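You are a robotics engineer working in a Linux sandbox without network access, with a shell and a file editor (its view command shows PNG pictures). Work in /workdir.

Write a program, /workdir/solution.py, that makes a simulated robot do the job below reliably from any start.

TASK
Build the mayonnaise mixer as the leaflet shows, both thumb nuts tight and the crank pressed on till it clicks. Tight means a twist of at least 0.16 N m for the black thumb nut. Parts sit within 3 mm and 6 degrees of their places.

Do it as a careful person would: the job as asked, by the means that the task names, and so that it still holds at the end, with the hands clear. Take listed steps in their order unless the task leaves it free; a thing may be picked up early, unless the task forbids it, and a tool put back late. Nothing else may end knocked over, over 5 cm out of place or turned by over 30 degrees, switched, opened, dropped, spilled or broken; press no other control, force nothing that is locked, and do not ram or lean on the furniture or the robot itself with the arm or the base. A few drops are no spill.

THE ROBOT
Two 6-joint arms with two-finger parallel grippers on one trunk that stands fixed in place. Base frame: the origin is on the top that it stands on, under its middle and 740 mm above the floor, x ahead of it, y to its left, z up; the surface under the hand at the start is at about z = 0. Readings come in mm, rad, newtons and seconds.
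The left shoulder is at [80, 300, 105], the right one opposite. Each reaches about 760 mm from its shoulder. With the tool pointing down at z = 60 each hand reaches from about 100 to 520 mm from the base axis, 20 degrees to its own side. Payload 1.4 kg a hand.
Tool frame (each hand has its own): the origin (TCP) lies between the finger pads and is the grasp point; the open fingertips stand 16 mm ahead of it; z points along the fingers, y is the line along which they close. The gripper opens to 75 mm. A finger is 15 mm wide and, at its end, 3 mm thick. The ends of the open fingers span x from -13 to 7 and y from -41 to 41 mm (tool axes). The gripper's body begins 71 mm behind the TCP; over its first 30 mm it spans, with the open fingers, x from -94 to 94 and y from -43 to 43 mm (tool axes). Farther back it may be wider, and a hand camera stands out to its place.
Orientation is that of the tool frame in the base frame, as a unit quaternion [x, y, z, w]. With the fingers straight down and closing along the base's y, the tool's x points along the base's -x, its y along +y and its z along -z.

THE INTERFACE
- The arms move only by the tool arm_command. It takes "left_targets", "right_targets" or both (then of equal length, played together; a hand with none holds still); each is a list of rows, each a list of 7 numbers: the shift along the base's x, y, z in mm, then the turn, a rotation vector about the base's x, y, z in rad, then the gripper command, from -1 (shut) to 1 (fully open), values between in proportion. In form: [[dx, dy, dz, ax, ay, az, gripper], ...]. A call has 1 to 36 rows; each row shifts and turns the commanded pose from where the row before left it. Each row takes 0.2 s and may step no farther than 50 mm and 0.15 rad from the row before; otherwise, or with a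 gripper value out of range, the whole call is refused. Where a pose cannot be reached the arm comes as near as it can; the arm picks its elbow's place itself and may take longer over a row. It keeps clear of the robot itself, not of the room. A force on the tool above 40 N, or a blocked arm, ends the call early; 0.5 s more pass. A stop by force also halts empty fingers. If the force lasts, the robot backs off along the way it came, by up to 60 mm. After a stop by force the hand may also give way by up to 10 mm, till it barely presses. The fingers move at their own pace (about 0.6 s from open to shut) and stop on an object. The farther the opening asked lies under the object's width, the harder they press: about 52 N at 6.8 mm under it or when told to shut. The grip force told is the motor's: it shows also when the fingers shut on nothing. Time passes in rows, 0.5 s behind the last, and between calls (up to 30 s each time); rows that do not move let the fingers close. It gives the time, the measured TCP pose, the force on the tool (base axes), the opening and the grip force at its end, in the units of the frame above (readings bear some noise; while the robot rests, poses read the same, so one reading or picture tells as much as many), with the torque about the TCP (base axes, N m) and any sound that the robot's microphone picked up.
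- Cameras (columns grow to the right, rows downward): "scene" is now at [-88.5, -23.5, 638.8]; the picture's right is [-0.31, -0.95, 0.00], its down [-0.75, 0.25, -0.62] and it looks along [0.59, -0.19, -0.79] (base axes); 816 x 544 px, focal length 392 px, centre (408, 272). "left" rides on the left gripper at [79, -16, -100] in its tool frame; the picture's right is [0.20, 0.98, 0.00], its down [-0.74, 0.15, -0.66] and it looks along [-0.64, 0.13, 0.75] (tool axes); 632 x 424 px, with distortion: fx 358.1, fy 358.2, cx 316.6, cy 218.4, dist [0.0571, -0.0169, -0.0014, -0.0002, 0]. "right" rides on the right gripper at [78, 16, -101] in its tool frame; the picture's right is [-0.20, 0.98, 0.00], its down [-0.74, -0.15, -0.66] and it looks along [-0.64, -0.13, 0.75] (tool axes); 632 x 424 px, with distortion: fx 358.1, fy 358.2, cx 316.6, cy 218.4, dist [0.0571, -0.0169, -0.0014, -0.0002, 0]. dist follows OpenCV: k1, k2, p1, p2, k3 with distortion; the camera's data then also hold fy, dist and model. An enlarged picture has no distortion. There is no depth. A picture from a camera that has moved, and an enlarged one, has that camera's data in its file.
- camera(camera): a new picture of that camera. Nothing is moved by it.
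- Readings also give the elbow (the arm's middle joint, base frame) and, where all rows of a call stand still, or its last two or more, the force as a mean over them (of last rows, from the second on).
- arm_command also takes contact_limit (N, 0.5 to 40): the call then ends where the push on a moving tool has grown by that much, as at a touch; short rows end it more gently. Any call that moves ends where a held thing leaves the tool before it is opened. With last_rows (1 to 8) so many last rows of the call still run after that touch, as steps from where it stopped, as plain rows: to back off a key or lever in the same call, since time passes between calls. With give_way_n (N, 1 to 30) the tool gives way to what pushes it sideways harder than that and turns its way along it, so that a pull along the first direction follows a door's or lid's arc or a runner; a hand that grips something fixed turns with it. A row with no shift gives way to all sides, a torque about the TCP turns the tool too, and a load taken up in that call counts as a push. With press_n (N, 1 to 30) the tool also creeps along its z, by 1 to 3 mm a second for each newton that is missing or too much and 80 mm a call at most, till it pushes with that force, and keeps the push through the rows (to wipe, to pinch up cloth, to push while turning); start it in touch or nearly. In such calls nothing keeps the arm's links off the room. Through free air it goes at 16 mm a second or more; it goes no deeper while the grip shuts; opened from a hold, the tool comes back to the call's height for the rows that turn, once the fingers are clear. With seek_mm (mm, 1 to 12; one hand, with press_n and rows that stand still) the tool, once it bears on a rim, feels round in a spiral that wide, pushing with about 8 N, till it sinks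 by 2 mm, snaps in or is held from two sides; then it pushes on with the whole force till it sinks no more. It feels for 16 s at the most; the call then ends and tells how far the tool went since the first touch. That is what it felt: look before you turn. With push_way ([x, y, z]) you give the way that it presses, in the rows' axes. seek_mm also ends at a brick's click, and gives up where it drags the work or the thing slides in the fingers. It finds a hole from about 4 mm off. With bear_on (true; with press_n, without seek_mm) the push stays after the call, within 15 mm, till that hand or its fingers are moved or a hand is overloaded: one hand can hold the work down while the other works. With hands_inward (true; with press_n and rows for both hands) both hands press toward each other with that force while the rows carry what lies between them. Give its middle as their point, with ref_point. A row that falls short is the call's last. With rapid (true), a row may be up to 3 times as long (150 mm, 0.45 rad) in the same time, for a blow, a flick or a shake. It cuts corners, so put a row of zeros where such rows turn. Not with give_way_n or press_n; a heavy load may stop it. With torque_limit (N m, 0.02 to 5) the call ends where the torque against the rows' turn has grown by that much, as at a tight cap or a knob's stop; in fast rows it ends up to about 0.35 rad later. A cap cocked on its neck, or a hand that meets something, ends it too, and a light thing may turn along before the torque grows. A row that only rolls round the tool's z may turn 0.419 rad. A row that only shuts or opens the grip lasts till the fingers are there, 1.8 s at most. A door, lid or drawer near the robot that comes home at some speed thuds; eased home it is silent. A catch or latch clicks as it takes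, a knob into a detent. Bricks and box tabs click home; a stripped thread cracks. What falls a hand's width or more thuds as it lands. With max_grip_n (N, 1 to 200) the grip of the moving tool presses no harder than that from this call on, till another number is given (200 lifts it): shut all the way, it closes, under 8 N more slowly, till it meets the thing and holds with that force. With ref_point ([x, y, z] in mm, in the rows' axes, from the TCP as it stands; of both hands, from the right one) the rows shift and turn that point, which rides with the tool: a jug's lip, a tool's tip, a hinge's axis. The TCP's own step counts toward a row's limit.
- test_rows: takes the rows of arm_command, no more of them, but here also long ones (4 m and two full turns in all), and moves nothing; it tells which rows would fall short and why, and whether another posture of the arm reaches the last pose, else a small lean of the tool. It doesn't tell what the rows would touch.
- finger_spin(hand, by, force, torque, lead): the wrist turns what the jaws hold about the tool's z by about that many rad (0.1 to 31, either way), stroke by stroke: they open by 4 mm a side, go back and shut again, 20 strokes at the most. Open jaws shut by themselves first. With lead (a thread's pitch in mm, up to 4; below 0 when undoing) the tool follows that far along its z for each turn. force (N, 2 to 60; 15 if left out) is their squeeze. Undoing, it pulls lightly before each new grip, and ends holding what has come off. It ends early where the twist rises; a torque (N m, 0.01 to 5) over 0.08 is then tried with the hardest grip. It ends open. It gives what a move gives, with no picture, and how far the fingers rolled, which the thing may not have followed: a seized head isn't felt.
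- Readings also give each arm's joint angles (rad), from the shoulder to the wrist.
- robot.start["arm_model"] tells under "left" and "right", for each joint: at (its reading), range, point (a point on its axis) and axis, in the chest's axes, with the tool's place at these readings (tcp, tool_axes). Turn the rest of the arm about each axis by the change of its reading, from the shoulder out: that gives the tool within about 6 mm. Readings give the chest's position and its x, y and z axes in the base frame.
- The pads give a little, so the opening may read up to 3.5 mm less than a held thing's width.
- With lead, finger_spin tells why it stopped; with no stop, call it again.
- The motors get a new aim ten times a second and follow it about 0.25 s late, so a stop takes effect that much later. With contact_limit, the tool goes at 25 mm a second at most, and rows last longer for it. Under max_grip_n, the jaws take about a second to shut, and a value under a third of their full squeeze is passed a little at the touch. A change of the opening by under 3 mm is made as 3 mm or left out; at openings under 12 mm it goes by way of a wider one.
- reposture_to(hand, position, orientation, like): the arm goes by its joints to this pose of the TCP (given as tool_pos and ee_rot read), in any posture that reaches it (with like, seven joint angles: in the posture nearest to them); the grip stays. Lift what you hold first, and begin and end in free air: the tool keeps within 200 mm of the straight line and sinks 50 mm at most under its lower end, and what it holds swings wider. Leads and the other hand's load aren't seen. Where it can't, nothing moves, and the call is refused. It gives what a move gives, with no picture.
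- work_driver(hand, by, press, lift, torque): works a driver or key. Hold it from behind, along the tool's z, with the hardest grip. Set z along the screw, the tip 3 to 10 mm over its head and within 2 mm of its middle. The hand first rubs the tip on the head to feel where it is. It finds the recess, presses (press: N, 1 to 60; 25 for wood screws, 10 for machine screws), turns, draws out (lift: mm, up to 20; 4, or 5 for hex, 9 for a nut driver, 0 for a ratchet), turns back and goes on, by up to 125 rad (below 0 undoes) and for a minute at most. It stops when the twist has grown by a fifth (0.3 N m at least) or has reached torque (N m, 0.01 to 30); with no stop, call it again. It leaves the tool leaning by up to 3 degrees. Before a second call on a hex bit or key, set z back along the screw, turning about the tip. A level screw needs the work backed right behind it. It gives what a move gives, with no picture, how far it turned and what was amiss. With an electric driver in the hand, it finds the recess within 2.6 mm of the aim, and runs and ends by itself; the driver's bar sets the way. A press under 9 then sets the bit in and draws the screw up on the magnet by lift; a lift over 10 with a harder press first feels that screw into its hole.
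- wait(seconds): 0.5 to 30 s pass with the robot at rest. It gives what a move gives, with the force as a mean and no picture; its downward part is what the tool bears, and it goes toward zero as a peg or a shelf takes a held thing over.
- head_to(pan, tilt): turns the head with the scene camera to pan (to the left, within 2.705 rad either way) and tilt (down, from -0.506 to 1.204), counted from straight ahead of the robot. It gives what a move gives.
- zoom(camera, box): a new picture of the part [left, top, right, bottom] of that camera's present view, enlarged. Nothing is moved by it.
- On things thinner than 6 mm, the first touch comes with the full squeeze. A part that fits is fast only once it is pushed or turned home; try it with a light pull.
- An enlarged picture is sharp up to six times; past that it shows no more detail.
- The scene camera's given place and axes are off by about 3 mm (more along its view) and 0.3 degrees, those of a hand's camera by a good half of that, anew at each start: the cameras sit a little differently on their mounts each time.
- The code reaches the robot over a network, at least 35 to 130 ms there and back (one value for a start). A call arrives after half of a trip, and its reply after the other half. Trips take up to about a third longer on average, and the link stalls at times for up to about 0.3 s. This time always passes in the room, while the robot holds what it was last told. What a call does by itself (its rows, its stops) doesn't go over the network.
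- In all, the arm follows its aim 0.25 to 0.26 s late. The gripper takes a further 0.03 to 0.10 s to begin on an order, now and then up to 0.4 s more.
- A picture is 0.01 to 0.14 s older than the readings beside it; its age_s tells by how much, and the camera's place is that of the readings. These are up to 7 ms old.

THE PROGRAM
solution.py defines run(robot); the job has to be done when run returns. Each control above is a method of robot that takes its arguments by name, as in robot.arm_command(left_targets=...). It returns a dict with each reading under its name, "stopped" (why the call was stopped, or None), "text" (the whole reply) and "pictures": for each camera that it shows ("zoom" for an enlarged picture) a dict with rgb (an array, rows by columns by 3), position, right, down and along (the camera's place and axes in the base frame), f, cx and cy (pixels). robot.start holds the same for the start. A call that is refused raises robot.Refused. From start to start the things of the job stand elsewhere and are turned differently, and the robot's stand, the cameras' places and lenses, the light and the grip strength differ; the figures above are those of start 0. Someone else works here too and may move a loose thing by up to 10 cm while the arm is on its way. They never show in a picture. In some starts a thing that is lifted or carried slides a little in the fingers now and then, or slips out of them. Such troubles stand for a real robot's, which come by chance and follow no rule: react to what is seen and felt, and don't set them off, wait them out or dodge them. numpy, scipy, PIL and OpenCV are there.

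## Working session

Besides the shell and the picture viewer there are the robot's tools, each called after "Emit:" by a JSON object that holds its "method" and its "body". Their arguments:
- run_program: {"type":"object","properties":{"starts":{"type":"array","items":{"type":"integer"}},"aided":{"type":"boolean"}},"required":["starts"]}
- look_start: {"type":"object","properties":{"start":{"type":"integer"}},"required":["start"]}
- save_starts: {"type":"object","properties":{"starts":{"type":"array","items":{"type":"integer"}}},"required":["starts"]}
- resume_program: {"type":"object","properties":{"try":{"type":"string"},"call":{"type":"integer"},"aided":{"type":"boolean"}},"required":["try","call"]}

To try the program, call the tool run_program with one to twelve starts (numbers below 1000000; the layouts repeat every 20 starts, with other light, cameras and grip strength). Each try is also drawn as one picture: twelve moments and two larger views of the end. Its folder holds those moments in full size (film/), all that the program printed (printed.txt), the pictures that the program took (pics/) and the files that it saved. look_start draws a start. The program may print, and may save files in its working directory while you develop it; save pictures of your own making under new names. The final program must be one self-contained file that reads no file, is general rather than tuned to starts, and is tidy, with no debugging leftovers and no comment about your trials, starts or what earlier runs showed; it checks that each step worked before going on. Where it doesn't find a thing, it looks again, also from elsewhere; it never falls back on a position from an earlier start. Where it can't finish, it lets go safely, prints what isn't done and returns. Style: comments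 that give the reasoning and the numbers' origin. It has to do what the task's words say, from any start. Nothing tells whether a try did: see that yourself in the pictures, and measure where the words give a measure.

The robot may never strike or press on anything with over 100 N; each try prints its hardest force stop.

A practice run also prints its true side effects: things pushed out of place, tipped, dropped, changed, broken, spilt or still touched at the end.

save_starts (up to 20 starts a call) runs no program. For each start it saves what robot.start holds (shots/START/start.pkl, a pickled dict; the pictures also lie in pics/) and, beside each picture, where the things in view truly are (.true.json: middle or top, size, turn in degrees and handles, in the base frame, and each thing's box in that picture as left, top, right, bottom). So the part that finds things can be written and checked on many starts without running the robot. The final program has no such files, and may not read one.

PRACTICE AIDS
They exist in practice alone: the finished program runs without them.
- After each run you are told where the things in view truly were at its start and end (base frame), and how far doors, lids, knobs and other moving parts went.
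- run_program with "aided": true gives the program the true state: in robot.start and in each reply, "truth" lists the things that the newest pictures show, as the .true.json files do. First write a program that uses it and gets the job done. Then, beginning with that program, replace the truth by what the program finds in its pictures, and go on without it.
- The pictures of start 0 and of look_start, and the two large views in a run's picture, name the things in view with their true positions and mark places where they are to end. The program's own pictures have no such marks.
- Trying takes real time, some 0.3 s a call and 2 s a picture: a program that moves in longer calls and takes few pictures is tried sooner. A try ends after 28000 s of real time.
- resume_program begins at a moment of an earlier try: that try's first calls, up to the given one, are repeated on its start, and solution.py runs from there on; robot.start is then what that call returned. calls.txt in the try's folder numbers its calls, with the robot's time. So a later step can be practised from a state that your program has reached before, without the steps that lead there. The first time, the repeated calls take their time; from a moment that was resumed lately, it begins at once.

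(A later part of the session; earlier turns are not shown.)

```bash
cd /workdir; cat dev/p5_arm.py dev/p6_find.py
```

```text
from p4_parts import *  #DEV
from devlog import trace, record, checkpoint  #DEV


# ------------------------------------------------------------------ driving an arm

# A moving joint trails its aim by about this much (rad); it is added to the aim beforehand.
FRICTION = np.array([0.007, 0.020, 0.019, 0.022, 0.017, 0.013])
# The shoulder rubs the more the more it bears: its lag grows by this much of the upper arm's lean.
LOADED = np.array([0, 0.015, 0, 0, 0, 0])
MOST_LAG = 0.07                                 # more than this isn't friction or sag, but something in the way
# N mm for each rad that a joint is held off its aim.
STIFFNESS = np.array([80, 80, 80, 10, 10, 10]) * 1000.0
FINEST = 0.002                                  # rad; a joint can't be set more finely
FULL_OPENING = 75.0
PLAY = loose(1.5, 0.5)                          # what the gears' play and the links' bending leave unsure


class Upset(Exception):
    """A step didn't go as planned; the message says how."""


class Arm:
    """One arm. Postures are those that it truly has: the readings plus an offset, which its
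    camera measures whenever it sees known things."""

    def __init__(self, robot, side):
        self.robot, self.side, self.base = robot, side, SHOULDERS[side]
        self.offset = np.zeros(6)
        self.lags = np.array([-FRICTION, FRICTION])     # aim less reading, going down and going up
        # The lasting part of the readings' error, as six joint offsets and a shift of the base; how unsure it is.
        self.error, self.unsure = np.zeros(9), np.diag(np.r_[deg([1, 1, 1, 4, 4, 4]), 20, 20, 20] ** 2)
        self.tool = Body(side + " hand")
        self.bulk = Body(side + " arm", parent=self.tool, grow=1.0)
        self.held, self.grip, self.asked, self.clicked = None, 0, FULL_OPENING, False
        read = pose(robot.start[side + "_tool_pos"], Rotation.from_quat(robot.start[side + "_ee_rot"]).as_matrix())
        self.camera = Body(side + " camera", T=inv(read) @ camera_pose(robot.start["pictures"][side]), parent=self.tool)
        self.nominal = self.camera.local  #DEV
        self.take(robot.start)
        self.aim = self.read.copy()
        self.weigh_in(self.tool.T, loose(6, 90))        # the fingertips are some millimetres off, their axes far more

    def forward(self, q):
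        return links(q, self.base)[3]

    def inverse(self, T):
        return inverse(T, self.base)

    @property
    def q(self):
        return self.read + self.offset

    def room(self, q):
        return room_in_joints(q - self.offset)

    def posture(self, T):
        """The posture for that tool pose. Where a joint would be at its end, the TCP still gets
        there, and the hand is turned by up to 7 degrees instead."""
        q = self.inverse(T)
        low, high = LOWEST + 0.03 + self.offset, HIGHEST - 0.03 + self.offset
        stuck, weights = np.zeros(6, bool), np.array([1, 1, 1, 10, 10, 10])
        for _ in range(4):
            stuck |= (q < low) | (q > high)
            if stuck.any() and np.isfinite(q).all():
                q = q.clip(low, high)
                miss = weights * step_to(self.forward(q), T)
                q[~stuck] += np.linalg.lstsq(weights[:, None] * jacobian(q)[:, ~stuck], miss, rcond=None)[0]
        if not np.isfinite(q).all() or norm(step_to(self.forward(q), T) * weights) > 1.3:
            raise Upset(f"the {self.side} arm can't get there")
        return q

    def take(self, reply):
        self.reply = reply
        self.read = np.delete(reply[self.side + "_joint angles"], 2)    # the third of the seven isn't a joint
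        if self.side == "left":                 # it is the right arm's mirror image
            self.read = self.read * [-1, 1, 1, 1, -1, -1] + [0, 0, 0, 0, np.pi, 0]
        self.opening, self.twist = reply[self.side + "_opening"], reply[self.side + "_torque"][2]
        self.clicked |= bool(re.search("heard.*(snap|click)", reply["text"]))
        self.place_tool()

    def place_tool(self):
        self.tool.T = self.forward(self.q)
        balls = self.balls(self.q[None], self.opening)
        self.bulk.shape = Shape().beads(np.c_[apply(inv(self.tool.T), balls[0][0]), balls[1]])

    def balls(self, qs, opening):
        """The centres of the arm's balls for each posture, and their radii; the hand's come first."""
        frames = links(qs, self.base)
        sets = [(frames[3], hand_balls(opening, self.camera.local)), *zip(frames, BALLS_ON_LINKS[:3])]
        return (np.concatenate([b[:, :3] @ T[:, :3, :3].swapaxes(1, 2) + T[:, None, :3, 3] for T, b in sets], 1),
                np.concatenate([b[:, 3] for _, b in sets]))

    def slopes(self):
        return np.c_[jacobian(self.q), np.eye(6, 3)]

    def expected(self):
        """Where the tool is by the readings and their lasting error."""
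        return self.forward(self.read + self.error[:6])

    def doubt(self):
        """How unsure that is."""
        return self.slopes() @ self.unsure @ self.slopes().T + PLAY

    def weigh_in(self, T, doubt):
        """A Kalman filter's step: the tool was seen at T."""
        H = self.slopes()
        gain = self.unsure @ H.T @ np.linalg.inv(H @ self.unsure @ H.T + doubt)
        self.error = self.error + gain @ step_to(self.expected(), T)
        self.unsure = self.unsure - gain @ H @ self.unsure
        self.base = SHOULDERS[self.side] + self.error[6:]

    def learn_offset(self):
        """Take the tool's pose, as a picture has just shown it, for true."""
        self.weigh_in(self.tool.T, PLAY)
        self.offset = self.inverse(self.tool.T) - self.read
        self.place_tool()

    def send(self, aims, opening=None, **options):
        """Aim the joints at these angles, one set a row."""
        self.asked = self.asked if opening is None else min(opening, FULL_OPENING)
        # Rows that ask for more than a joint has would shift the robot's count of its aim.
        aims = [self.aim, *np.clip(aims, LOWEST + 0.01, HIGHEST - 0.01)]
        rows = []
        for a, b in zip(aims, aims[1:]):
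            for n in itertools.count(1):
                poses = self.forward(np.linspace(a, b, n + 1))
                steps = np.array([step_to(A, B) for A, B in zip(poses, poses[1:])])
                if (norm(steps.reshape(-1, 2, 3), axis=2) < [49, 0.148]).all():     # a row may be 50 mm and 0.15 rad
                    break
            rows += [[*step, 2 * self.asked / FULL_OPENING - 1] for step in steps]
        for i in range(0, len(rows), 36):
            self.take(self.robot.arm_command(**{self.side + "_targets": np.array(rows[i:i + 36]).tolist()}, **options))
            trace(self, rows[i:i + 36], aims[-1], options)  #DEV
            if self.reply["stopped"]:
                self.aim = self.read.copy()
                if "torque_limit" in options:   # such a stop is asked for
                    return
                raise Upset(f"the {self.side} arm was stopped: {self.reply['stopped']}")
            if "out of reach" in self.reply["text"]:
                self.aim_here()
                raise Upset(f"the {self.side} arm fell short")
        self.aim = aims[-1]

    def aim_here(self):
        """Rows are steps from the robot's own aim. Where that has strayed from ours, the one order
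        that names a pose outright brings the two together again."""
        here, reply = self.read, self.reply
        self.take(self.robot.reposture_to(hand=self.side, position=reply[self.side + "_tool_pos"],
                                          orientation=reply[self.side + "_ee_rot"],
                                          like=reply[self.side + "_joint angles"]))
        print('      aim_here', (self.read - here).round(3), self.reply['stopped'])  #DEV
        self.aim = self.read.copy() if self.reply["stopped"] else here

    def open_to(self, opening, **options):
        self.send([self.aim], opening, **options)

    def follow(self, path, learn=0.5, force=None, rest=2, **options):
        """Go through these postures, one a row, pushing with force (N) if given, and rest for some rows.
        Friction and sag change with posture and load, so the share learn of each joint's miss at the
        end is allowed for from now on; it has to be naught when the hand touches anything."""
        at, aim, aims, way = self.read, self.aim, [], np.zeros(6)
        push = 0 if force is None else jacobian(self.q)[:3].T @ force / STIFFNESS
        for want in np.asarray(path) - self.offset:
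            moves = abs(want - at) > FINEST     # else the joint keeps its aim
            way = np.where(moves, np.sign(want - at), way)
            lag = np.where(way > 0, self.lags[1], self.lags[0]) + way * LOADED * want[1]
            aim = np.where(moves, want + lag, aim)
            at = np.where(moves, want, at)
            aims.append(aim + push)
        self.send(aims + aims[-1:] * rest, **options)
        way[self.aim != aims[-1]] = 0           # a joint at its end tells nothing
        self.lags += learn * np.array([way < 0, way > 0]) * (at - self.read).clip(-0.03, 0.03)
        self.lags = self.lags.clip(-MOST_LAG, MOST_LAG)

    def line(self, goal, pace=6.0):
        """The postures on the straight way to that tool pose, pace mm (or 0.6 times as many degrees) apart."""
        step = step_to(self.tool.T, goal)
        n = int(max(norm(step[:3]), 100 * norm(step[3:])) / pace) + 1
        return [self.posture(moved(self.tool.T, step * (i + 1) / n)) for i in range(n)]

    def lift(self, height):
        """Raise the hand straight up. A new load makes it sag, so it is aimed higher by what is missing."""
        goal = aim = up(height) @ self.tool.T
        for _ in range(3):
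            self.follow(self.line(aim, 4), learn=0)
            missing = goal[2, 3] - self.tool.T[2, 3]
            if missing < 2.5:
                return
            aim = up(min(missing, 12)) @ aim
        if missing > 6:
            self.relax()
            raise Upset("what the hand holds doesn't come free")

    def relax(self, **options):
        """Aim where the arm is, so that it no longer pushes on anything."""
        self.send([self.read + self.lags.mean(0)], **options)

    def push(self, force):
        """Bear down with that force (N). Each joint is aimed past its place by just what it has to bear,
        so that the hand doesn't tilt, as it would if only its aim were lowered."""
        aim = self.read + self.lags.mean(0) - force * jacobian(self.q)[2] / STIFFNESS
        self.send([*np.linspace(self.aim, aim, 5)[1:], aim, aim])

    def seek(self):
        """Feel round for the hole under the load, and sink into it. It ends aiming where it is."""
        still = [0, 0, 0, 0, 0, 0, 2 * self.asked / FULL_OPENING - 1]
        self.take(self.robot.arm_command(**{self.side + "_targets": [still] * 2},
                                         press_n=8, seek_mm=4, push_way=[0, 0, -1]))
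        print('      seek', self.reply["stopped"], [l for l in self.reply['text'].splitlines() if 'went since' in l or 'sound' in l])  #DEV
        self.aim_here()

    def wrist_step(self, point, shift, yaw=None):
        """The turn of the wrist's joints that shifts this point sideways and, if asked, turns it about
        the upright. They have far less stick-slip than the three big joints."""
        J = jacobian(self.q)[:, 3:]
        moves = J[:3] + np.cross(J[3:].T, point - self.tool.T[:3, 3]).T
        A = np.r_[moves[:2], [J[5] * (0 if yaw is None else 100)], 15 * np.eye(3)]
        return np.r_[0, 0, 0, np.linalg.lstsq(A, np.r_[shift[:2], 100 * (yaw or 0), 0, 0, 0], rcond=None)[0]]
from p5_arm import *  #DEV


# ------------------------------------------------------------------ finding things in a picture

# Each colour against the board's grey, on the log scale: brightness, red less green, green less blue.
TINTS = {"green": (-0.07, -0.28, 0.18), "brass": (-0.33, 0.26, 0.72), "red": (-0.2, 0.9, 0.03),
         "black": (-0.6, 0.03, -0.03), "cream": (0.35, 0.08, 0.07), "steel": (0.5, 0.05, -0.01)}
SURE = 0.68         # a thing is there if it shows this much of what it should; clutter gives up to 0.6


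def likeness(colours, grey, tint):
    """How well (0..1) these colours go with the tint; strong colours may stray farther."""
    r, g, b = np.moveaxis(colours - grey, -1, 0)
    light, warm, yellow = TINTS[tint]
    spread = 0.06 + 0.3 * np.hypot(warm, yellow)
    return np.exp(-0.5 * (((r + g + b) / 3 - light) ** 2 / 0.3 ** 2
                          + ((r - g - warm) ** 2 + (g - b - yellow) ** 2) / spread ** 2))


def paste(tiles):
    """One picture of the enlarged parts of one view."""
    centres = np.array([(tile["cx"], tile["cy"]) for tile in tiles])
    centre = centres.max(0)
    size = np.ceil(centre - centres.min(0)).astype(int) + tiles[0]["rgb"].shape[1::-1]
    rgb = np.zeros((size[1], size[0], 3), np.uint8)
    for tile, shift in zip(tiles, centre - centres):
        cv2.warpAffine(tile["rgb"], np.c_[np.eye(2), shift], tuple(size), rgb, cv2.INTER_LINEAR, cv2.BORDER_TRANSPARENT)
    return dict(tiles[0], rgb=rgb, cx=centre[0], cy=centre[1])


def middle_of(body):
    return apply(body.T, body.shape.middle)


def lowest(shape, T):
    return apply(T, shape.skin)[:, 2].min()


def resting(shape, R, middle, level):
    """The pose with these axes whose middle is over that point and whose lowest point is at that level."""
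    T = pose(np.r_[middle[:2], 0] - R @ shape.middle, R)
    return pose(Z * (level - lowest(shape, T))) @ T


class Search:
    """Looks for things in one picture, leaving out the edges of those that are known already."""

    def __init__(self, picture, known, centre, grey=None):
        self.picture, self.known, self.grey = picture, list(known), grey
        self.eye, self.pixel = picture.camera.T[:3, 3], max(picture.pixel(centre), 0.1)
        self.unexplained = np.ones(picture.size[::-1], np.uint8)
        self.cache = {}
        for body in known:
            self.explain(body)

    def explain(self, body):
        if body not in self.known:
            self.known.append(body)
        edges = visible_edges(body, self.picture, self.known, 1)
        for u, v in self.picture.project(apply(body.T, edges[:, :3])):
            cv2.circle(self.unexplained, (int(u), int(v)), 3, 0, -1)
        self.cache = {key: maps for key, maps in self.cache.items() if key[1]}

    def maps(self, shrink, tint=None):
        if (shrink, tint) not in self.cache:
            edges = self.picture.edge_maps(shrink)
            small = [cv2.resize(image, edges.shape[:0:-1], interpolation=cv2.INTER_AREA)
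                     for image in (self.picture.log, self.unexplained.astype(np.float32))]
            self.cache[shrink, tint] = likeness(small[0], self.grey, tint)[None] if tint else edges * small[1]
        return self.cache[shrink, tint]

    def coloured(self, point, reach, tint):
        """Is there any of that colour within reach (mm) of the point?"""
        u, v = self.picture.project(point) / 4
        r = reach / self.picture.pixel(point) / 4
        window = self.maps(4, tint)[0, max(int(v - r), 0):max(int(v + r), 0), max(int(u - r), 0):max(int(u + r), 0)]
        return (window > 0.5).sum() > 8

    def shifted(self, shape, T, reach, grain, tint=None):
        """The best place for the shape within reach (mm) of T, at the same height, and its score.
        grain is about the size (mm) of the smallest detail that counts."""
        picture, probe = self.picture, Body("", shape, T)
        middle = middle_of(probe)
        shrink = int(np.clip(round(grain / self.pixel), 1, 12))
        edges = visible_edges(probe, picture, [], 2.5 * shrink, -np.inf)
        if len(edges) < 12:
            return -1, T
        points, steps = apply(T, edges[:, :3]), int(reach / picture.pixel(middle) / shrink) + 1
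        score = slide(self.maps(shrink), (picture.project(points) + 0.5) / shrink - 0.5,
                      way_of(picture.normals(points, edges[:, 3:] @ T[:3, :3].T)), steps)
        if tint:
            uv = (picture.project(apply(T, tint[1])) + 0.5) / shrink - 0.5
            score *= 0.3 + 0.7 * slide(self.maps(shrink, tint[0]), uv, np.zeros(len(uv), int), steps)
        v, u = np.unravel_index(score.argmax(), score.shape)
        ray = picture.ray(picture.project(middle) + shrink * (np.array([u, v]) - steps))
        return score[v, u], pose(self.eye + ray * (middle[2] - self.eye[2]) / ray[2] - middle) @ T

    def support(self, body):
        """The share of the body's edges that are in the picture and belong to nothing else. It is taken
        in the direction where it is worst, as one long line would match half of any thin thing."""
        match = Match(body, self.picture, self.known, 3)
        if len(match.edges) < 12:
            return 0
        fresh = self.picture.sample(self.unexplained, match.uv) > 0
        normals, sure = match.normals[fresh], match.misses(0.8)[2][fresh]
        share = eigvalsh((normals.T * sure) @ normals, normals.T @ normals + 2 * np.eye(2))[0]
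        in_view = fresh.sum() / len(visible_edges(body, self.picture, [], border=-np.inf))
        tint = body.kind.tint
        colour = 1 if not tint else likeness(self.picture.sample(
            self.picture.log, self.picture.project(apply(body.T, tint[1]))), self.grey, tint[0]).mean()
        return share / body.kind.plain * min(1, 2 * in_view) * min(1, 0.5 + colour)


def rests(kind, tilts):
    """The axes with which a part of that kind can lie at these tilts."""
    return [rot(Z * yaw) @ rot(X * deg(tilt)) for tilt in tilts
            for yaw in (kind.yaws if tilt % 180 == 0 or len(kind.yaws) > 3 else np.arange(48) * np.pi / 24)]


def line_up_teeth(part, pictures, blockers):
    """Turn a gear about its axis to where its teeth lie best on those in the pictures."""
    if part.kind.teeth:
        start, tried = part.local, []
        for yaw in np.arange(-3, 3) * np.pi / 3 / part.kind.teeth:
            part.local = start @ turn(Z * yaw)
            matches = [Match(part, picture, blockers, 3) for picture in pictures]
            tried.append((sum(m.found() for m in matches if len(m.edges)), -abs(yaw), yaw))
        part.local = start @ turn(Z * max(tried)[2])


def doubt_at_rest(part):
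    """How unsure the pose of a loose part is: one that stands has no choice of height and tilt."""
    if abs(part.T[2, 2]) > 0.995:
        return loose(3, 0.7, z=0.4, yaw=4)
    return loose(3, 6 if part.kind.leans else 3, z=1, yaw=5)


def overlap(a, b):
    """How deep (mm) two bodies reach into each other."""
    return max(-one.shape.distance(apply(inv(one.T) @ other.T, other.shape.skin)).min()
               for one, other in ((a, b), (b, a)))
```

```bash
cd /workdir; cat dev/p7_bench.py
```

```text
from p6_find import *  #DEV


# ------------------------------------------------------------------ what is known of the work place

FLAT = loose(8, 0.01, z=0.01, yaw=3)            # for a thing that lies flat, and may have slid


def due(body, count):
    """How many of so many edge points a picture shows of the body, as a rule."""
    return count * (body.kind.plain if isinstance(body, Part) else PLAIN)


def share(views):
    """How much these views show of what they should; a few points alone count for little."""
    return sum(found for _, found, _ in views) / (sum(due(body, count) for body, _, count in views) + 3)


class Bench:
    """The things on the table, the arms and the cameras, each where it was last seen to be."""

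    def __init__(self, robot):
        self.robot = robot
        self.arm, self.watcher = Arm(robot, "right"), Arm(robot, "left")
        self.head = Body("scene camera", T=camera_pose(robot.start["pictures"]["scene"]))
        self.board = Body("board", Shape(4, 0.3).slab(*BOARD_HALF, BOARD_TOP, 5))
        self.rack, self.rests, self.room = (Body(name, shape, parent=self.board) for name, shape in (
            ("rack", rack_shape()), ("strap's rests", rests_shape()), ("room", room_shape())))
        self.leaflet = Body("leaflet", leaflet_shape())
        self.stand = Body("stand", stand_shape())
        self.foot = Body("stand's foot", Shape(2, 0.4).slab(120, 62, FOOT_TOP, 2), parent=self.stand)
        self.parts = parts_in_order(self.stand)
        self.fixtures, self.views = [], []
        self.cameras = {"scene": self.head, "right": self.arm.camera, "left": self.watcher.camera}
        self.lenses = {name: (data["f"], np.array([data["cx"], data["cy"]]), np.array(data["rgb"].shape[1::-1]))
                       for name, data in robot.start["pictures"].items()}

    def things(self):
        return self.fixtures + [part for part in self.parts if part.known]

    def blockers(self):
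        return self.things() + [self.arm.bulk, self.watcher.bulk]

    def over_board(self, points, border=0):
        return (abs(apply(inv(self.board.T), points)[..., :2]) < BOARD_HALF - border).all(-1)

    def picture(self, name):
        return Picture(self.robot.camera(camera=name)["pictures"][name], self.cameras[name])

    def enlarged(self, name, points, pixel):
        """One picture of all that lies between these points, with pixels of about that size (mm)."""
        f, centre, size = self.lenses[name]
        seen = apply(inv(self.cameras[name].T), points)
        uv = (centre + f * seen[:, :2] / np.maximum(seen[:, 2:], 50)).clip(0, size)
        tile = size / np.clip(np.median(seen[:, 2]) / f / pixel, 1.01, 6)
        middle, half = (uv.max(0) + uv.min(0)) / 2, ((uv.max(0) - uv.min(0) - tile) / 2).clip(0)
        columns, rows = (np.linspace(m - h, m + h, int(np.ceil(2 * h / (t - 3))) + 1).clip(t / 2, s - t / 2)
                         for m, h, t, s in zip(middle, half, tile, size))
        tiles = [self.robot.zoom(camera=name, box=np.r_[at - tile / 2, at + tile / 2].tolist())["pictures"]["zoom"]
                 for at in np.array(list(itertools.product(columns, rows)))]
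        return Picture(paste(tiles), self.cameras[name])

    def fit_best(self, pictures, bodies, judged, free, tries):
        """Fit in each of the ways given, as (reach, {frame: pose to begin from}), till the judged
        bodies show as plainly as they should. Keeps the best fit and returns how plain they are in it."""
        before = {frame: frame.local for frame in free}
        results = [(0, before, [])]
        for reach, starts in tries:
            for frame in free:
                frame.local = before[frame]
            for frame, T in starts.items():
                frame.T = T
            views = fit(pictures, bodies, free, self.blockers(), reach, before)
            verdicts = [view for view in views if view[0] in judged]
            results.append((share(verdicts), {frame: frame.local for frame in free}, views))
            # Where one of several cameras disagrees, the fit is off along the others' line of sight.
            agreed = len(pictures) == 1 or all(found > 0.6 * due(body, count) - 5 for body, found, count in verdicts)
            if share(verdicts) > 0.85 and agreed:
                break
        score, poses, self.views = max(results, key=lambda result: result[0])
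        if len(results) > 2: print('      tries', [round(float(r[0]), 2) for r in results[1:]])  #DEV
        for frame in free:
            frame.local = poses[frame]
        if len(results) > 2: print('      tries', [round(float(r[0]), 2) for r in results[1:]])  #DEV
        return score

    def seen(self, body, unseen=0):
        """How plainly the body, with all that rides on it, showed in the last fit; unseen if it was hardly in view."""
        views = [view for view in self.views if view[0].rides_on(body)]
        return share(views) if sum(count for _, _, count in views) > 25 else unseen

    def in_view(self, picture):
        return [body for body in self.things() if len(body.shape.edges(1e3 * X))
                and picture.shows(middle_of(body), -body.shape.radius / max(picture.pixel(middle_of(body)), 0.05))]

    def place_camera(self, arm, picture, subjects=()):
        """Find from its camera's picture where the hand truly is. Returns how sure that is.
        Subjects are no firm landmarks. What the picture can't tell is taken from the readings' lasting
        error and not from the last picture, so that no mistake is handed on and piles up."""
        bodies = [body for body in self.in_view(picture) if body is not arm.held]
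        if not bodies:
            return 0
        last, doubt = arm.tool.T, arm.doubt()
        arm.tool.T = arm.expected()
        free = {arm.tool: doubt, **{body: subjects[body] for body in subjects if body in bodies}}

        def tries():
            yield 10, {arm.tool: last}
            for T in aim_camera(picture, arm.tool, bodies, self.blockers(), doubt + loose(3, 0.7)):
                yield 10, {arm.tool: T}

        return self.fit_best([picture], bodies, bodies, free, tries())

    def look(self, subjects=(), point=None, guess=None):
        """Measure where the hand is, and the subjects: a dict of bodies and how far each may be off.
        With a point, the two far cameras look there as well. They stand at right angles, so that
        each sees the way that the other can't. guess: where else the subjects may well be."""
        arm, pictures = self.arm, [self.picture("right")]
        before = arm.tool.T  #DEV
        free = {arm.tool: loose(1.5, 0.4), self.stand: loose(0.3, 0.02, z=0.02, yaw=0.1)}
        if point is not None:
            self.watcher.take(arm.reply)        # soft joints creep at rest, by some degrees in ten minutes
            pictures += [self.enlarged(name, point[None], 0.3) for name in ("scene", "left")]
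            free.update({self.head: loose(0.2, 0.02), self.watcher.tool: loose(0.5, 0.08)})
            wb = self.watcher.tool.T  #DEV
        laid = {body: body.local for body in subjects}
        sure = self.place_camera(arm, pictures[0], subjects)
        if sure < 0.5:                          # such a fit tells nothing about the subjects
            for body, local in laid.items():
                body.local = local
        bodies = list(dict.fromkeys(body for picture in pictures for body in self.in_view(picture)))
        free.update({body: loose(0.5, 0.2, z=0.1, yaw=1) for body in bodies if body in self.parts and not body.parent})
        free.update(subjects)
        # A fit can lock on the wrong tooth or rim, so one that is poor is begun anew from other likely poses.
        rng = np.random.default_rng(0)
        others = [(14, {body: moved(body.T, rng.multivariate_normal(np.zeros(6), free[body])) for body in subjects})
                  for _ in range(8 if subjects else 0)]
        tries = [(6, {}), *[(8, guess)] * bool(guess), (14, {}), (30, {}), *others]
        self.fit_best(pictures, bodies, list(subjects) or bodies, free, tries)
        if point is not None and self.seen(self.stand, unseen=1) < 0.7:        # it may have been nudged
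            built = [body for body in bodies if body.rides_on(self.stand)]
            free.update({self.stand: FLAT, arm.tool: loose(5, 1)})
            self.fit_best(pictures, bodies, built, free, [(14, {}), (30, {})])
        if point is not None:
            print('      watcher', (apply(self.watcher.tool.T @ inv(wb), point) - point).round(1))  #DEV
            self.watcher.learn_offset()
        if sure > 0.5:
            arm.learn_offset()
        else:
            arm.place_tool()
        n = record(" ".join(b.name for b in subjects), pictures, self.things(), self.blockers())  #DEV
        d = step_to(before, arm.tool.T); print(f'    look {n} sure {sure:.2f} hand', d[:3].round(1), 'offset', np.degrees(arm.offset).round(1), {b.name: round(float(self.seen(b, -1)), 2) for b in [*subjects, self.stand]})  #DEV

    def grey(self, picture):
        """The board's colour in this picture, by which the light's cast is told."""
        points = apply(self.board.T, [(x, y, BOARD_TOP) for x in range(-150, 151, 10) for y in range(-330, 331, 10)])
        points = points[picture.shows(points)]
        points = points[~hidden(points, picture.camera.T[:3, 3], self.blockers())]
        if not len(points):
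            return np.median(picture.log[::9, ::9], (0, 1))
        return np.median(picture.sample(picture.log, picture.project(points)), 0)

    def lay(self, part, eye):
        """Slide a loose part along its line of sight till it rests on what is under it."""
        leaning = part.kind.leans and 0.3 < abs(part.T[2, 2]) < 0.97
        levels = {self.foot: BOARD_TOP + FOOT_TOP, self.rests: REST_TOP, self.board: BOARD_TOP, None: 0}
        for bearer, level in levels.items():
            ray = middle_of(part) - eye
            part.T = pose(ray * (level - lowest(part.shape, part.T)) / ray[2]) @ part.T
            # Only a long part reaches from one rest to the other; the others bear what has its middle on them.
            if bearer is self.rests:
                borne = part.shape.radius > 70 and overlap(Body("", part.shape, pose(-2 * Z) @ part.T), bearer) > 1
            else:
                under = [[*middle_of(part)[:2], level - 5]]
                borne = bearer and bearer.shape.distance(apply(inv(bearer.T), under))[0] < 0
            if borne and not leaning:
                break

    def find_stand(self, search):
        both = stand_shape().slab(120, 62, FOOT_TOP, 2)
        found = [search.shifted(both, pose((x, y, BOARD_TOP), rot(Z * yaw)), 70, 3.5)
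                 for x in (220, 340, 460) for y in (-430, -310, -190, -70) for yaw in deg(np.arange(-120, -59, 4))]
        return max(found, key=lambda item: item[0])[1]

    def find_fixtures(self, picture):
        """Find the stand, and from it the board under it and the leaflet behind it."""
        search = Search(picture, [self.arm.bulk], np.array([350, -250, 0]))
        self.stand.T = self.find_stand(search)
        fit([picture], [self.stand, self.foot], {self.stand: FLAT}, [self.stand, self.foot], 24)
        # The board's middle lies some 80 mm behind the stand, and the leaflet leans back at its far edge.
        for body, start in ((self.board, pose((0, 80, -BOARD_TOP), rot(Z * np.pi / 2))),
                            (self.leaflet, pose((0, 257, 4 - BOARD_TOP), rot(Z * np.pi / 2) @ rot(Y * 0.509)))):
            found = [search.shifted(body.shape, self.stand.T @ moved(start, np.r_[dx, dy, 0, Z * yaw]), 25, 2.5)
                     for dx in (-80, -40, 0, 40, 80) for dy in (-40, 0, 40) for yaw in deg(np.arange(-6, 6.1, 1.5))]
            body.T = max(found, key=lambda item: item[0])[1]
            fit([picture], [body], {body: FLAT}, [self.stand, self.foot, self.arm.bulk], 24)
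        bodies = [self.stand, self.foot, self.board, self.rack, self.leaflet]
        # The table is level and the sizes are known, which tells the camera's height and tilt.
        free = {self.stand: FLAT, self.board: FLAT, self.leaflet: loose(5, 1.5),
                self.head: loose(0.01, 0.3, z=6, yaw=0.01)}
        for reach in (32, 10):
            views = fit([picture], bodies, free, bodies + [self.arm.bulk], reach)
        print({b.name: round(f / n, 2) for b, f, n in views})  #DEV
        if share([view for view in views if view[0] is self.stand]) > SURE:
            self.fixtures = bodies + [self.rests, self.room]

    def check_fixtures(self, picture):
        """The board and the stand are loose, too."""
        bodies = [self.board, self.rack]
        self.fit_best([picture], bodies, bodies, {self.board: FLAT}, [(6, {}), (24, {})])

        def tries():
            yield from ((6, {}), (24, {}))
            yield 24, {self.stand: self.find_stand(Search(picture, [self.arm.bulk], self.stand.T[:3, 3]))}

        bodies = [body for body in self.things() if body.rides_on(self.stand)]
        if self.fit_best([picture], bodies, bodies, {self.stand: 100 * FLAT}, tries()) < 0.6:
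            raise Upset("the stand isn't to be seen")

    def check_parts(self, picture):
        """Forget the places of the loose parts that this picture would show there, but doesn't."""
        for part in self.parts:
            if part.known and not part.done and len(visible_edges(part, picture, self.blockers())) \
                    > 0.6 * len(visible_edges(part, picture, [], border=-np.inf)):
                free = {part: doubt_at_rest(part)}
                part.known = self.fit_best([picture], [part], [part], free, [(6, {}), (16, {})]) > 0.6

    def find_parts(self, picture, border):
        """Look for the parts that are missing, on the board and within border (mm) of it."""
        search = Search(picture, self.blockers(), self.stand.T[:3, 3], self.grey(picture))
        # Large and plain things first: what they explain can't be mistaken for something else.
        for fallen, kind in itertools.product((0, 1), sorted(KINDS.values(), key=lambda kind: -kind.shape.radius)):
            missing = [part for part in self.parts if part.kind is kind and not part.known]
            if not missing:
                continue
            cell = 110 if kind.shape.radius > 100 else 70
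            xs, ys = (np.linspace(cell / 2 - half, half - cell / 2, int(2 * half / cell) + 1)
                      for half in BOARD_HALF + border)
            cells = [c for c in apply(self.board.T, list(itertools.product(xs, ys, [BOARD_TOP])))
                     if picture.shows(c, -60) and (not kind.tint or search.coloured(c, cell, kind.tint[0]))]
            starts = [resting(kind.shape, R, c, BOARD_TOP) for c in cells for R in rests(kind, kind.tilts[fallen])]
            found = self.likely(search, missing[0], starts, cell)
            if kind.leans and not fallen:
                found += self.likely(search, missing[0], self.leaning(kind), cell)
            for _, T in sorted(found, key=lambda item: -item[0]):
                if missing:
                    part = missing[0]
                    part.T = T
                    # It is judged anew, as its twin may have taken those edges meanwhile.
                    score = search.support(part)
                    free = self.has_room(part, 3)  #DEV
                    if DEBUG or score > .55: print('  ', part.name, round(score, 2), middle_of(part).round(), round(np.degrees(angle(T[:3, 2], Z))), free)  #DEV
                    # What shows in full is there, even if it has come to lie on or against something else.
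                    if score > (SURE if self.has_room(part, 3) else 0.95):
                        part.known = True
                        search.explain(missing.pop(0))

    def has_room(self, part, tolerance):
        return all(overlap(part, other) < tolerance for other in self.things() if other not in (part, self.board))

    def leaning(self, kind):
        """Poses in which a flat part leans on the board's edges, with its low side on the table."""
        starts = []
        for axis, side in itertools.product((0, 1), (-1, 1)):
            out, along = side * self.board.T[:3, axis], self.board.T[:3, 1 - axis]
            half = BOARD_HALF[1 - axis]
            for s, tilt in itertools.product(np.arange(35 - half, half, 70), deg([22, 35, 47, 59])):
                middle = self.board.T[:3, 3] + out * (BOARD_HALF[axis] + 8) + along * s
                starts += [resting(kind.shape, rot(np.cross(Z, out) * tilt) @ rot(Z * yaw), middle, 0)
                           for yaw in kind.yaws]
        return starts

    def likely(self, search, part, starts, cell):
        """The few best poses for the part near those starts, each fitted and scored."""
        kind, picture = part.kind, search.picture
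        grain = np.clip(kind.shape.radius / 38, 1, 3)
        found = [search.shifted(kind.shape, T, 0.62 * cell, grain, kind.tint) for T in starts]
        tried, scored = [], []
        for _, T in sorted(found, key=lambda item: -item[0])[:300]:
            part.T = T
            if len(scored) == 10 or any(norm(step_to(T, other) * [1, 1, 1, 30, 30, 30]) < 12 for other in tried):
                continue
            tried.append(T)
            if not self.has_room(part, 6) or hidden(apply(T, kind.shape.skin), search.eye, search.known).mean() > 0.8:
                continue
            for reach in (8 * grain, 6, 4):
                self.lay(part, search.eye)
                fit([picture], [part], {part: doubt_at_rest(part)}, search.known, reach)
                line_up_teeth(part, [picture], search.known)
            scored.append((search.support(part), part.T))
        return scored
DEBUG=0 #DEV
```

```bash
cd /workdir; cat dev/p8_plan.py
```

```text
from p7_bench import *  #DEV


# ------------------------------------------------------------------ keeping clear

DOWN = np.diag([-1.0, 1.0, -1.0])               # tool axes with the fingers down, closing along y
JOINT_ROOM = 0.05                               # rad kept to a joint's end, for its friction and sag
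BACK = 45.0                                     # the hand comes in along its fingers from this far (mm)
AWAY = 28.0                                     # and leaves as far, which takes the fingertips off any part
LIFT = 18.0                                     # a part is lifted this far before it is carried off
HOVER = 3.0                                     # mm over a hole or pin at which it is lined up
ABOVE = 2 * HOVER
FINGERS = 2 * len(FINGER_BALLS)
HEAD_COLUMN = Body("head's column", Shape().turned([(55, 0), (55, 700)]))
# test_rows shows the robot keeping its hand 60 mm from its arm's base axis; 10 more are for the readings' error.
ARM_BASE = Shape().turned([(70, -SHOULDERS["right"][2]), (70, 15)])


def gaps(bench, arm, qs, opening, skip=()):
    """For each posture, how far the fingers, the rest of the arm and what it holds are from all else."""
    centres, radii = arm.balls(qs, opening)
    first_held = len(radii)
    other = bench.watcher if arm is bench.arm else bench.arm
    if arm.held:
        skin, tools = apply(arm.held.local, arm.held.shape.skin), arm.forward(qs)
        centres = np.concatenate([centres, skin @ tools[:, :3, :3].swapaxes(1, 2) + tools[:, None, :3, 3]], 1)
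        radii = np.r_[radii, np.zeros(len(skin))]
    least = np.full(centres.shape[:2], 100.0)
    for body in bench.things() + [other.bulk, HEAD_COLUMN]:
        if body is not arm.held and body not in skip:
            local = apply(inv(body.T), centres)
            low, high = body.shape.skin.min(0), body.shape.skin.max(0)
            near = ((local > low - 30 - radii[:, None]) & (local < high + 30 + radii[:, None])).all(-1)
            least[near] = np.minimum(least[near], body.shape.distance(local[near]))
    # The hand and its load also have to keep clear of their own arm's base and upper arm.
    first_link = first_held - sum(map(len, BALLS_ON_LINKS[:3]))
    hand, upper = np.r_[:first_link, first_held:len(radii)], first_link + np.arange(len(BALLS_ON_LINKS[0]))
    to_base = ARM_BASE.distance(centres[:, hand].reshape(-1, 3) - arm.base).reshape(len(qs), -1)
    to_upper = [norm(centres[:, hand] - centres[:, k, None], axis=2) - radii[k] for k in upper]
    least[:, hand] = np.min([least[:, hand], to_base, *to_upper], 0)
    least -= radii
    return least[:, :FINGERS].min(1), least[:, FINGERS:first_held].min(1), least[:, first_held:].min(1, initial=100)


def between(a, b, step):
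    return np.linspace(a, b, int(abs(b - a).max() / step) + 2)


def raised(arm, q, height):
    """A posture like q with the hand higher; it leans forward where the wrist can't keep it upright."""
    T = up(height) @ arm.forward(q)
    across = rot(Z * q[0]) @ Y
    qs = arm.inverse(np.array([moved(T, np.r_[0, 0, 0, -lean * across]) for lean in np.arange(12) * 0.1]))
    return qs[np.argmax(arm.room(qs) > 0.03)]


def route(bench, arm, goal):
    """A way to that posture that keeps 20 mm from everything, or as much as its ends allow."""
    start, opening, rng = arm.q, arm.opening, np.random.default_rng(0)
    ends = np.array([start, goal])
    places, room = arm.forward(ends)[:, :3, 3], np.min(gaps(bench, arm, ends, opening), 0)

    def blocked(a, b):
        qs = between(a, b, 0.025)
        needed = (np.minimum(0.7 * room, room - 1) + 0.2 * cdist(arm.forward(qs)[:, :3, 3], places)).min(1)
        return (np.min(gaps(bench, arm, qs, opening), 0) < needed.clip(None, 20)).any()

    nodes = [start, goal] + [raised(arm, start + (goal - start) * share, height)
                             for share in (0, 0.5, 1) for height in (40, 90, 150, 220)]
    verdicts = {}
    for _ in range(5):
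        nodes = [q for i, q in enumerate(nodes) if i < 2 or arm.room(q) > 0]
        # A joint's turn costs by how far it swings the hand; each corner costs a little, too.
        lengths = cdist(*[np.array(nodes) * [3, 3, 3, 1.5, 1.5, 1]] * 2) + 0.1
        while True:
            for (i, j), bad in verdicts.items():
                if bad:
                    lengths[i, j] = lengths[j, i] = 0
            before, way = dijkstra(lengths, indices=1, return_predecessors=True)[1], [0]
            while way[-1] != 1 and way[-1] >= 0:
                way.append(before[way[-1]])
            if way[-1] < 0:
                break
            for leg in zip(way, way[1:]):
                if leg not in verdicts:
                    verdicts[leg] = blocked(nodes[leg[0]], nodes[leg[1]])
                if verdicts[leg]:
                    break
            else:
                return [nodes[i] for i in way]
        more = np.array([raised(arm, start + (goal - start) * rng.integers(3) / 2 + rng.normal(0, 0.25, 6),
                                rng.uniform(0, 200)) for _ in range(30)])
        more = more[arm.room(more) > 0]
        nodes += list(more[np.min(gaps(bench, arm, more, opening), 0) > 20][:12])
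    raise Upset(f"there is no free way for the {arm.side} arm")


def eased(way, step=0.09):
    """Rows along a route that start and end each leg gently, so that nothing swings out of the fingers."""
    rows = []
    for a, b in zip(way, way[1:]):
        n = int(1.5 * (abs(b - a) * [1, 1, 1, 0.7, 0.7, 0.7]).max() / step) + 2
        rows += [a + (b - a) * (1 - np.cos(np.pi * (i + 1) / n)) / 2 for i in range(n)]
    return np.array(rows)


# ------------------------------------------------------------------ choosing a grasp

SIDE_GAP = 5.0                                  # mm between each open finger and the part
TIP_GAP = 1.5                                   # mm between the fingertips and what is under them


@functools.cache
def grasps(kind, spares=False):
    """Poses of the tool in the part's frame, the width held in each, and what speaks against it."""
    found = []
    for x, y, floor, width, headings, cost in (*kind.holds, *kind.spares * spares):
        for heading, lean, side in itertools.product(headings, deg(np.arange(-135, 136, 7.5)), deg(kind.sides)):
            if floor + TIP_GAP + width * abs(side) > kind.shape.skin[:, 2].max() - 3:
                continue                        # the higher finger would miss it
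            R = rot(Z * heading) @ rot(X * side) @ rot(-Y * lean) @ DOWN
            corners = np.array(list(itertools.product((FINGER[0, 1], FINGER_EDGE), (-width / 2, width / 2), [TIP])))
            place = np.array([x, y, 0]) - R @ [0, 0, TIP - 5]
            place[2] = floor + TIP_GAP - (corners @ R[2]).min()
            # The more upright the fingers, the more of their pads is on the part.
            found.append((pose(place, R), width, cost + 1.5 * abs(lean - 0.1) + 3 * abs(side)))
    for height, heading, side in itertools.product(kind.pinches, ROUND, (-1, 1)):
        R = rot(Z * heading) @ rot(X * side * np.pi / 2) @ DOWN
        found.append((pose(Z * height / 2, R) @ up(5 - TIP), height, 2.5))
    return tuple(map(np.array, zip(*found)))


def joint_room(care):
    """Without any care a joint may be right at its end, as the hand then leans a little instead."""
    return np.interp(care, (0, 1), (-0.01, JOINT_ROOM))


def strain(bench, ways, openings, skip=(), care=1.0):
    """The cost of each way of the tool (ways by steps by pose): nearness to things and to the joints'
    ends. It is infinite where the hand can't go. With care (0..1) it keeps some room in hand, which may
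    be used up once the part is held, as it never sits in the fingers quite as planned."""
    arm = bench.arm
    qs = arm.inverse(ways)
    room = arm.room(qs).min(1)
    bent = abs(qs[:, 0, 4:] - [np.pi / 2, 0]).sum(1)
    cost = np.where(room > joint_room(care), 4 * (0.18 - room).clip(0) + 0.15 * bent, np.inf)
    for opening in np.unique(openings):
        chosen = np.isfinite(cost) & (openings == opening)
        if chosen.any():
            fingers, rest, _ = (gap.reshape(chosen.sum(), -1).min(1)
                                for gap in gaps(bench, arm, qs[chosen].reshape(-1, 6), opening, skip))
            # The balls are fuller than the hand, so a little overlap is no touch yet.
            cost[chosen] += np.where((fingers > 1.1 * care - 0.5) & (rest > 3 * care - 2),
                                     0.06 * (12 - rest).clip(0) + 0.15 * (3 - fingers).clip(0), np.inf)
    return cost


def way_in(tools, height, back=BACK):
    """The poses that a hand goes through at a place: in and out along its fingers, and straight up."""
    return np.stack([tools, *(tools @ up(-share * back) for share in (0.3, 0.6, 1)),
                     up(height / 2) @ tools, up(height) @ tools], 1)


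def place_costs(bench, part, goals, grasp, width, height, care):
    """The cost of bringing the part to each of the goals in that grasp."""
    held, bench.arm.held = bench.arm.held, None
    costs = strain(bench, way_in(goals @ grasp, height, AWAY), np.full(len(goals), width + 7), [part], care)
    bench.arm.held = held
    return costs


def lift_for(bench, part):
    """How far the part has to rise to be free: off its pin, out of its cup, or just off what it lies on."""
    if isinstance(part, Part) and part.threaded:
        return part.kind.guides[0] + ABOVE - part.height
    return 50 if overlap(part, bench.rack) > -6 else LIFT


def choose_grasp(bench, part, care, goals, after, height, spares):
    """The best grasp that takes the part from where it is to one of the goals, coming from that
    height above it; after is what each goal costs later on. Gives (cost, grasp, width, goal) or None."""
    poses, widths, costs = grasps(part.kind, spares)
    arm = bench.arm
    picks = way_in(part.T @ poses, lift_for(bench, part))
    # Cheap tests first: the hand has to come from above, and the joints have to reach.
    chosen = np.flatnonzero(picks[:, 0, 2, 2] < -0.3)
    chosen = chosen[arm.room(arm.inverse(picks[chosen])).min(1) > joint_room(care)]
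    ends = goals @ poses[chosen, None]
    chosen = chosen[(arm.room(arm.inverse(np.stack([ends, up(height) @ ends]))).min(0) > joint_room(care)).any(1)]
    if not len(chosen):
        return None
    costs = costs[chosen] + strain(bench, picks[chosen, :4], widths[chosen] + 2 * SIDE_GAP, care=care)
    for tool in part.failed:
        costs += 0.7 * (norm(rotvec(picks[chosen, 0, :3, :3] @ tool[:3, :3].T), axis=1) < 0.4)
    best = np.inf, None, None, None
    for cost, i in sorted(zip(costs, chosen)):
        if cost + np.min(after) >= best[0] - 0.15:
            break
        cost += strain(bench, picks[i, None, [0, 4, 5]].swapaxes(0, 1), widths[i, None], [part], care)[0]
        if np.isfinite(cost):
            total = cost + after + place_costs(bench, part, goals, poses[i], widths[i], height, care)
            best = min(best, (total.min(), poses[i], widths[i], goals[total.argmin()]), key=lambda plan: plan[0])
    return best if np.isfinite(best[0]) else None


def free_spots(bench, part):
    """Places on the board with room for the part and the hand round it, the best first."""
    spots = apply(bench.board.T, [(x, y, BOARD_TOP + 5) for x in range(-160, 161, 20) for y in range(-340, 341, 20)])
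    spots = spots[bench.over_board(spots, part.shape.radius + 10)]
    others = [body for body in bench.things() if body not in (part, bench.board, bench.room)]
    room = np.min([body.shape.distance(apply(inv(body.T), spots + Z * z)) - z / 2
                   for body in others for z in (0, 40, 80)], 0) - part.shape.radius
    # The wrist has the most freedom some 370 mm from the shoulder.
    merit = room.clip(None, 60) - 0.2 * abs(norm((spots - bench.arm.base)[:, :2], axis=1) - 370)
    best = []
    for i in np.argsort(-merit):
        if room[i] > 5 and all(norm(spots[i] - other) > 90 for other in best):
            best.append(spots[i])
    return best[:3]


def place_aside(bench, part):
    """Where to put down a part that can't be built in as it is held: back where it lay, or else on a
    free spot, just as it hangs. If it has slid in the fingers, it may have to drop the last bit.
    Gives None if there is no such place."""
    back = [part.came_from @ turn(Z * yaw) for yaw in (ROUND if part.kind.spins else [0])]
    others = [resting(part.shape, rot(Z * yaw) @ part.T[:3, :3], spot, BOARD_TOP)
              for spot in free_spots(bench, part) for yaw in ROUND]
    for drop, stops in itertools.product((0, 3, 7), filter(None, (back, others))):
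        stops = up(drop) @ np.array(stops)
        height = lift_for(bench, Body("", part.shape, stops[0]))
        costs = place_costs(bench, part, stops, inv(part.local), bench.arm.grip, height, care=0)
        if np.isfinite(costs.min()):
            return stops[costs.argmin()]


def settled(part, T):
    """How a part that is let go in that pose comes to rest. If it leans only a little, it tips back onto
    its underside; the crank, which is the one to be stood up so, would topple at about 34 degrees."""
    back = swing(T[:3, 2], Z)
    if norm(back) > deg(18):
        return T
    return resting(part.shape, rot(back) @ T[:3, :3], apply(T, part.shape.middle), lowest(part.shape, T))


def plan_move(bench, part, care):
    """The next move of the part: (grasp, width, stop). Where no grasp serves both for taking it and
    for building it in, it is first put down at a stop on the board, turned another way; else stop is None.
    Gives None if there is no such move."""
    start, last = part.T, (*part.goals(), part.kind.guides[0] + ABOVE, False)
    plan = choose_grasp(bench, part, care, *last)
    if plan:
        return *plan[1:3], None
    for spot in free_spots(bench, part):
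        stops = np.array([resting(part.shape, rot(Z * yaw) @ rot(X * deg(tilt)), spot, BOARD_TOP)
                          for tilt in part.kind.down for yaw in ROUND[::2]])
        costs, then = np.full(len(stops), np.inf), last
        for _ in range(2):
            for i in np.flatnonzero(np.isinf(costs)):
                part.T = settled(part, stops[i])
                costs[i] = (choose_grasp(bench, part, care, *then) or [np.inf])[0]
            part.T = start
            then = stops[np.isfinite(costs)], costs[np.isfinite(costs)], LIFT, True
            if not len(then[0]):
                break
            plan = choose_grasp(bench, part, care, *then)
            if plan:
                return plan[1:]


STROKE_STEP = deg(7.5)


def longest_stroke(bench, nut):
    """The tool's poses, with the nut right down, through the longest clockwise turn that the arm can
    make; and at which of them it comes and goes. The wrist can't keep the hand upright up there,
    so the hand leans, and circles about the rod."""
    poses, widths, costs = grasps(nut.kind)
    turns = np.array([nut.place @ turn(Z * yaw) for yaw in deg(270) - STROKE_STEP * np.arange(49)])
    opening, best = np.full(len(turns), widths[0] + 2 * SIDE_GAP), (3, None, None)
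    for grasp, cost in zip(poses[12:25], costs[12:25]):         # those of one heading that lean by up to 45 degrees
        tools = turns @ grasp
        high = up(max(nut.height, 0)) @ tools
        free = np.isfinite(strain(bench, np.stack([tools, high], 1), opening, [nut]))
        doors = strain(bench, np.stack([high, high @ up(-AWAY)], 1), opening, [nut])
        for first, last in np.flatnonzero(np.diff(np.r_[0, free, 0])).reshape(-1, 2):
            if np.isfinite(doors[first:last].min()) and last - first - 4 * cost > best[0]:
                best = last - first - 4 * cost, tools[first:last], doors[first:last].argmin()
    if best[1] is None:
        raise Upset(f"there is no room to turn the {nut.name}")
    return best[1:]


def view_of(bench, spot):
    """A posture in which the hand's camera looks down on that spot, past the fingers; or None."""
    arm = bench.arm
    eye, ray = arm.camera.local[:3, 3], arm.camera.local[:3, :3] @ unit(np.array([0, -0.15, 1]))
    axes = [rot(Z * heading) @ rot(Y * lean) @ DOWN for heading in ROUND for lean in (0, 0.25, 0.5, 0.75)]
    tools = np.array([pose(spot - R @ (eye + distance * ray), R) for R in axes for distance in (280, 350)])
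    qs = arm.inverse(tools)
    tools, qs = (array[arm.room(qs) > 2 * JOINT_ROOM] for array in (tools, qs))
    patch = spot + ring_of(50, 5)
    views = [(hidden(patch, apply(T, eye), bench.things()).mean() + T[2, :3] @ ray, i) for i, T in enumerate(tools)]
    for _, i in sorted(views):
        if np.min(gaps(bench, arm, qs[i, None], FULL_OPENING)) > 25:
            return qs[i]
```

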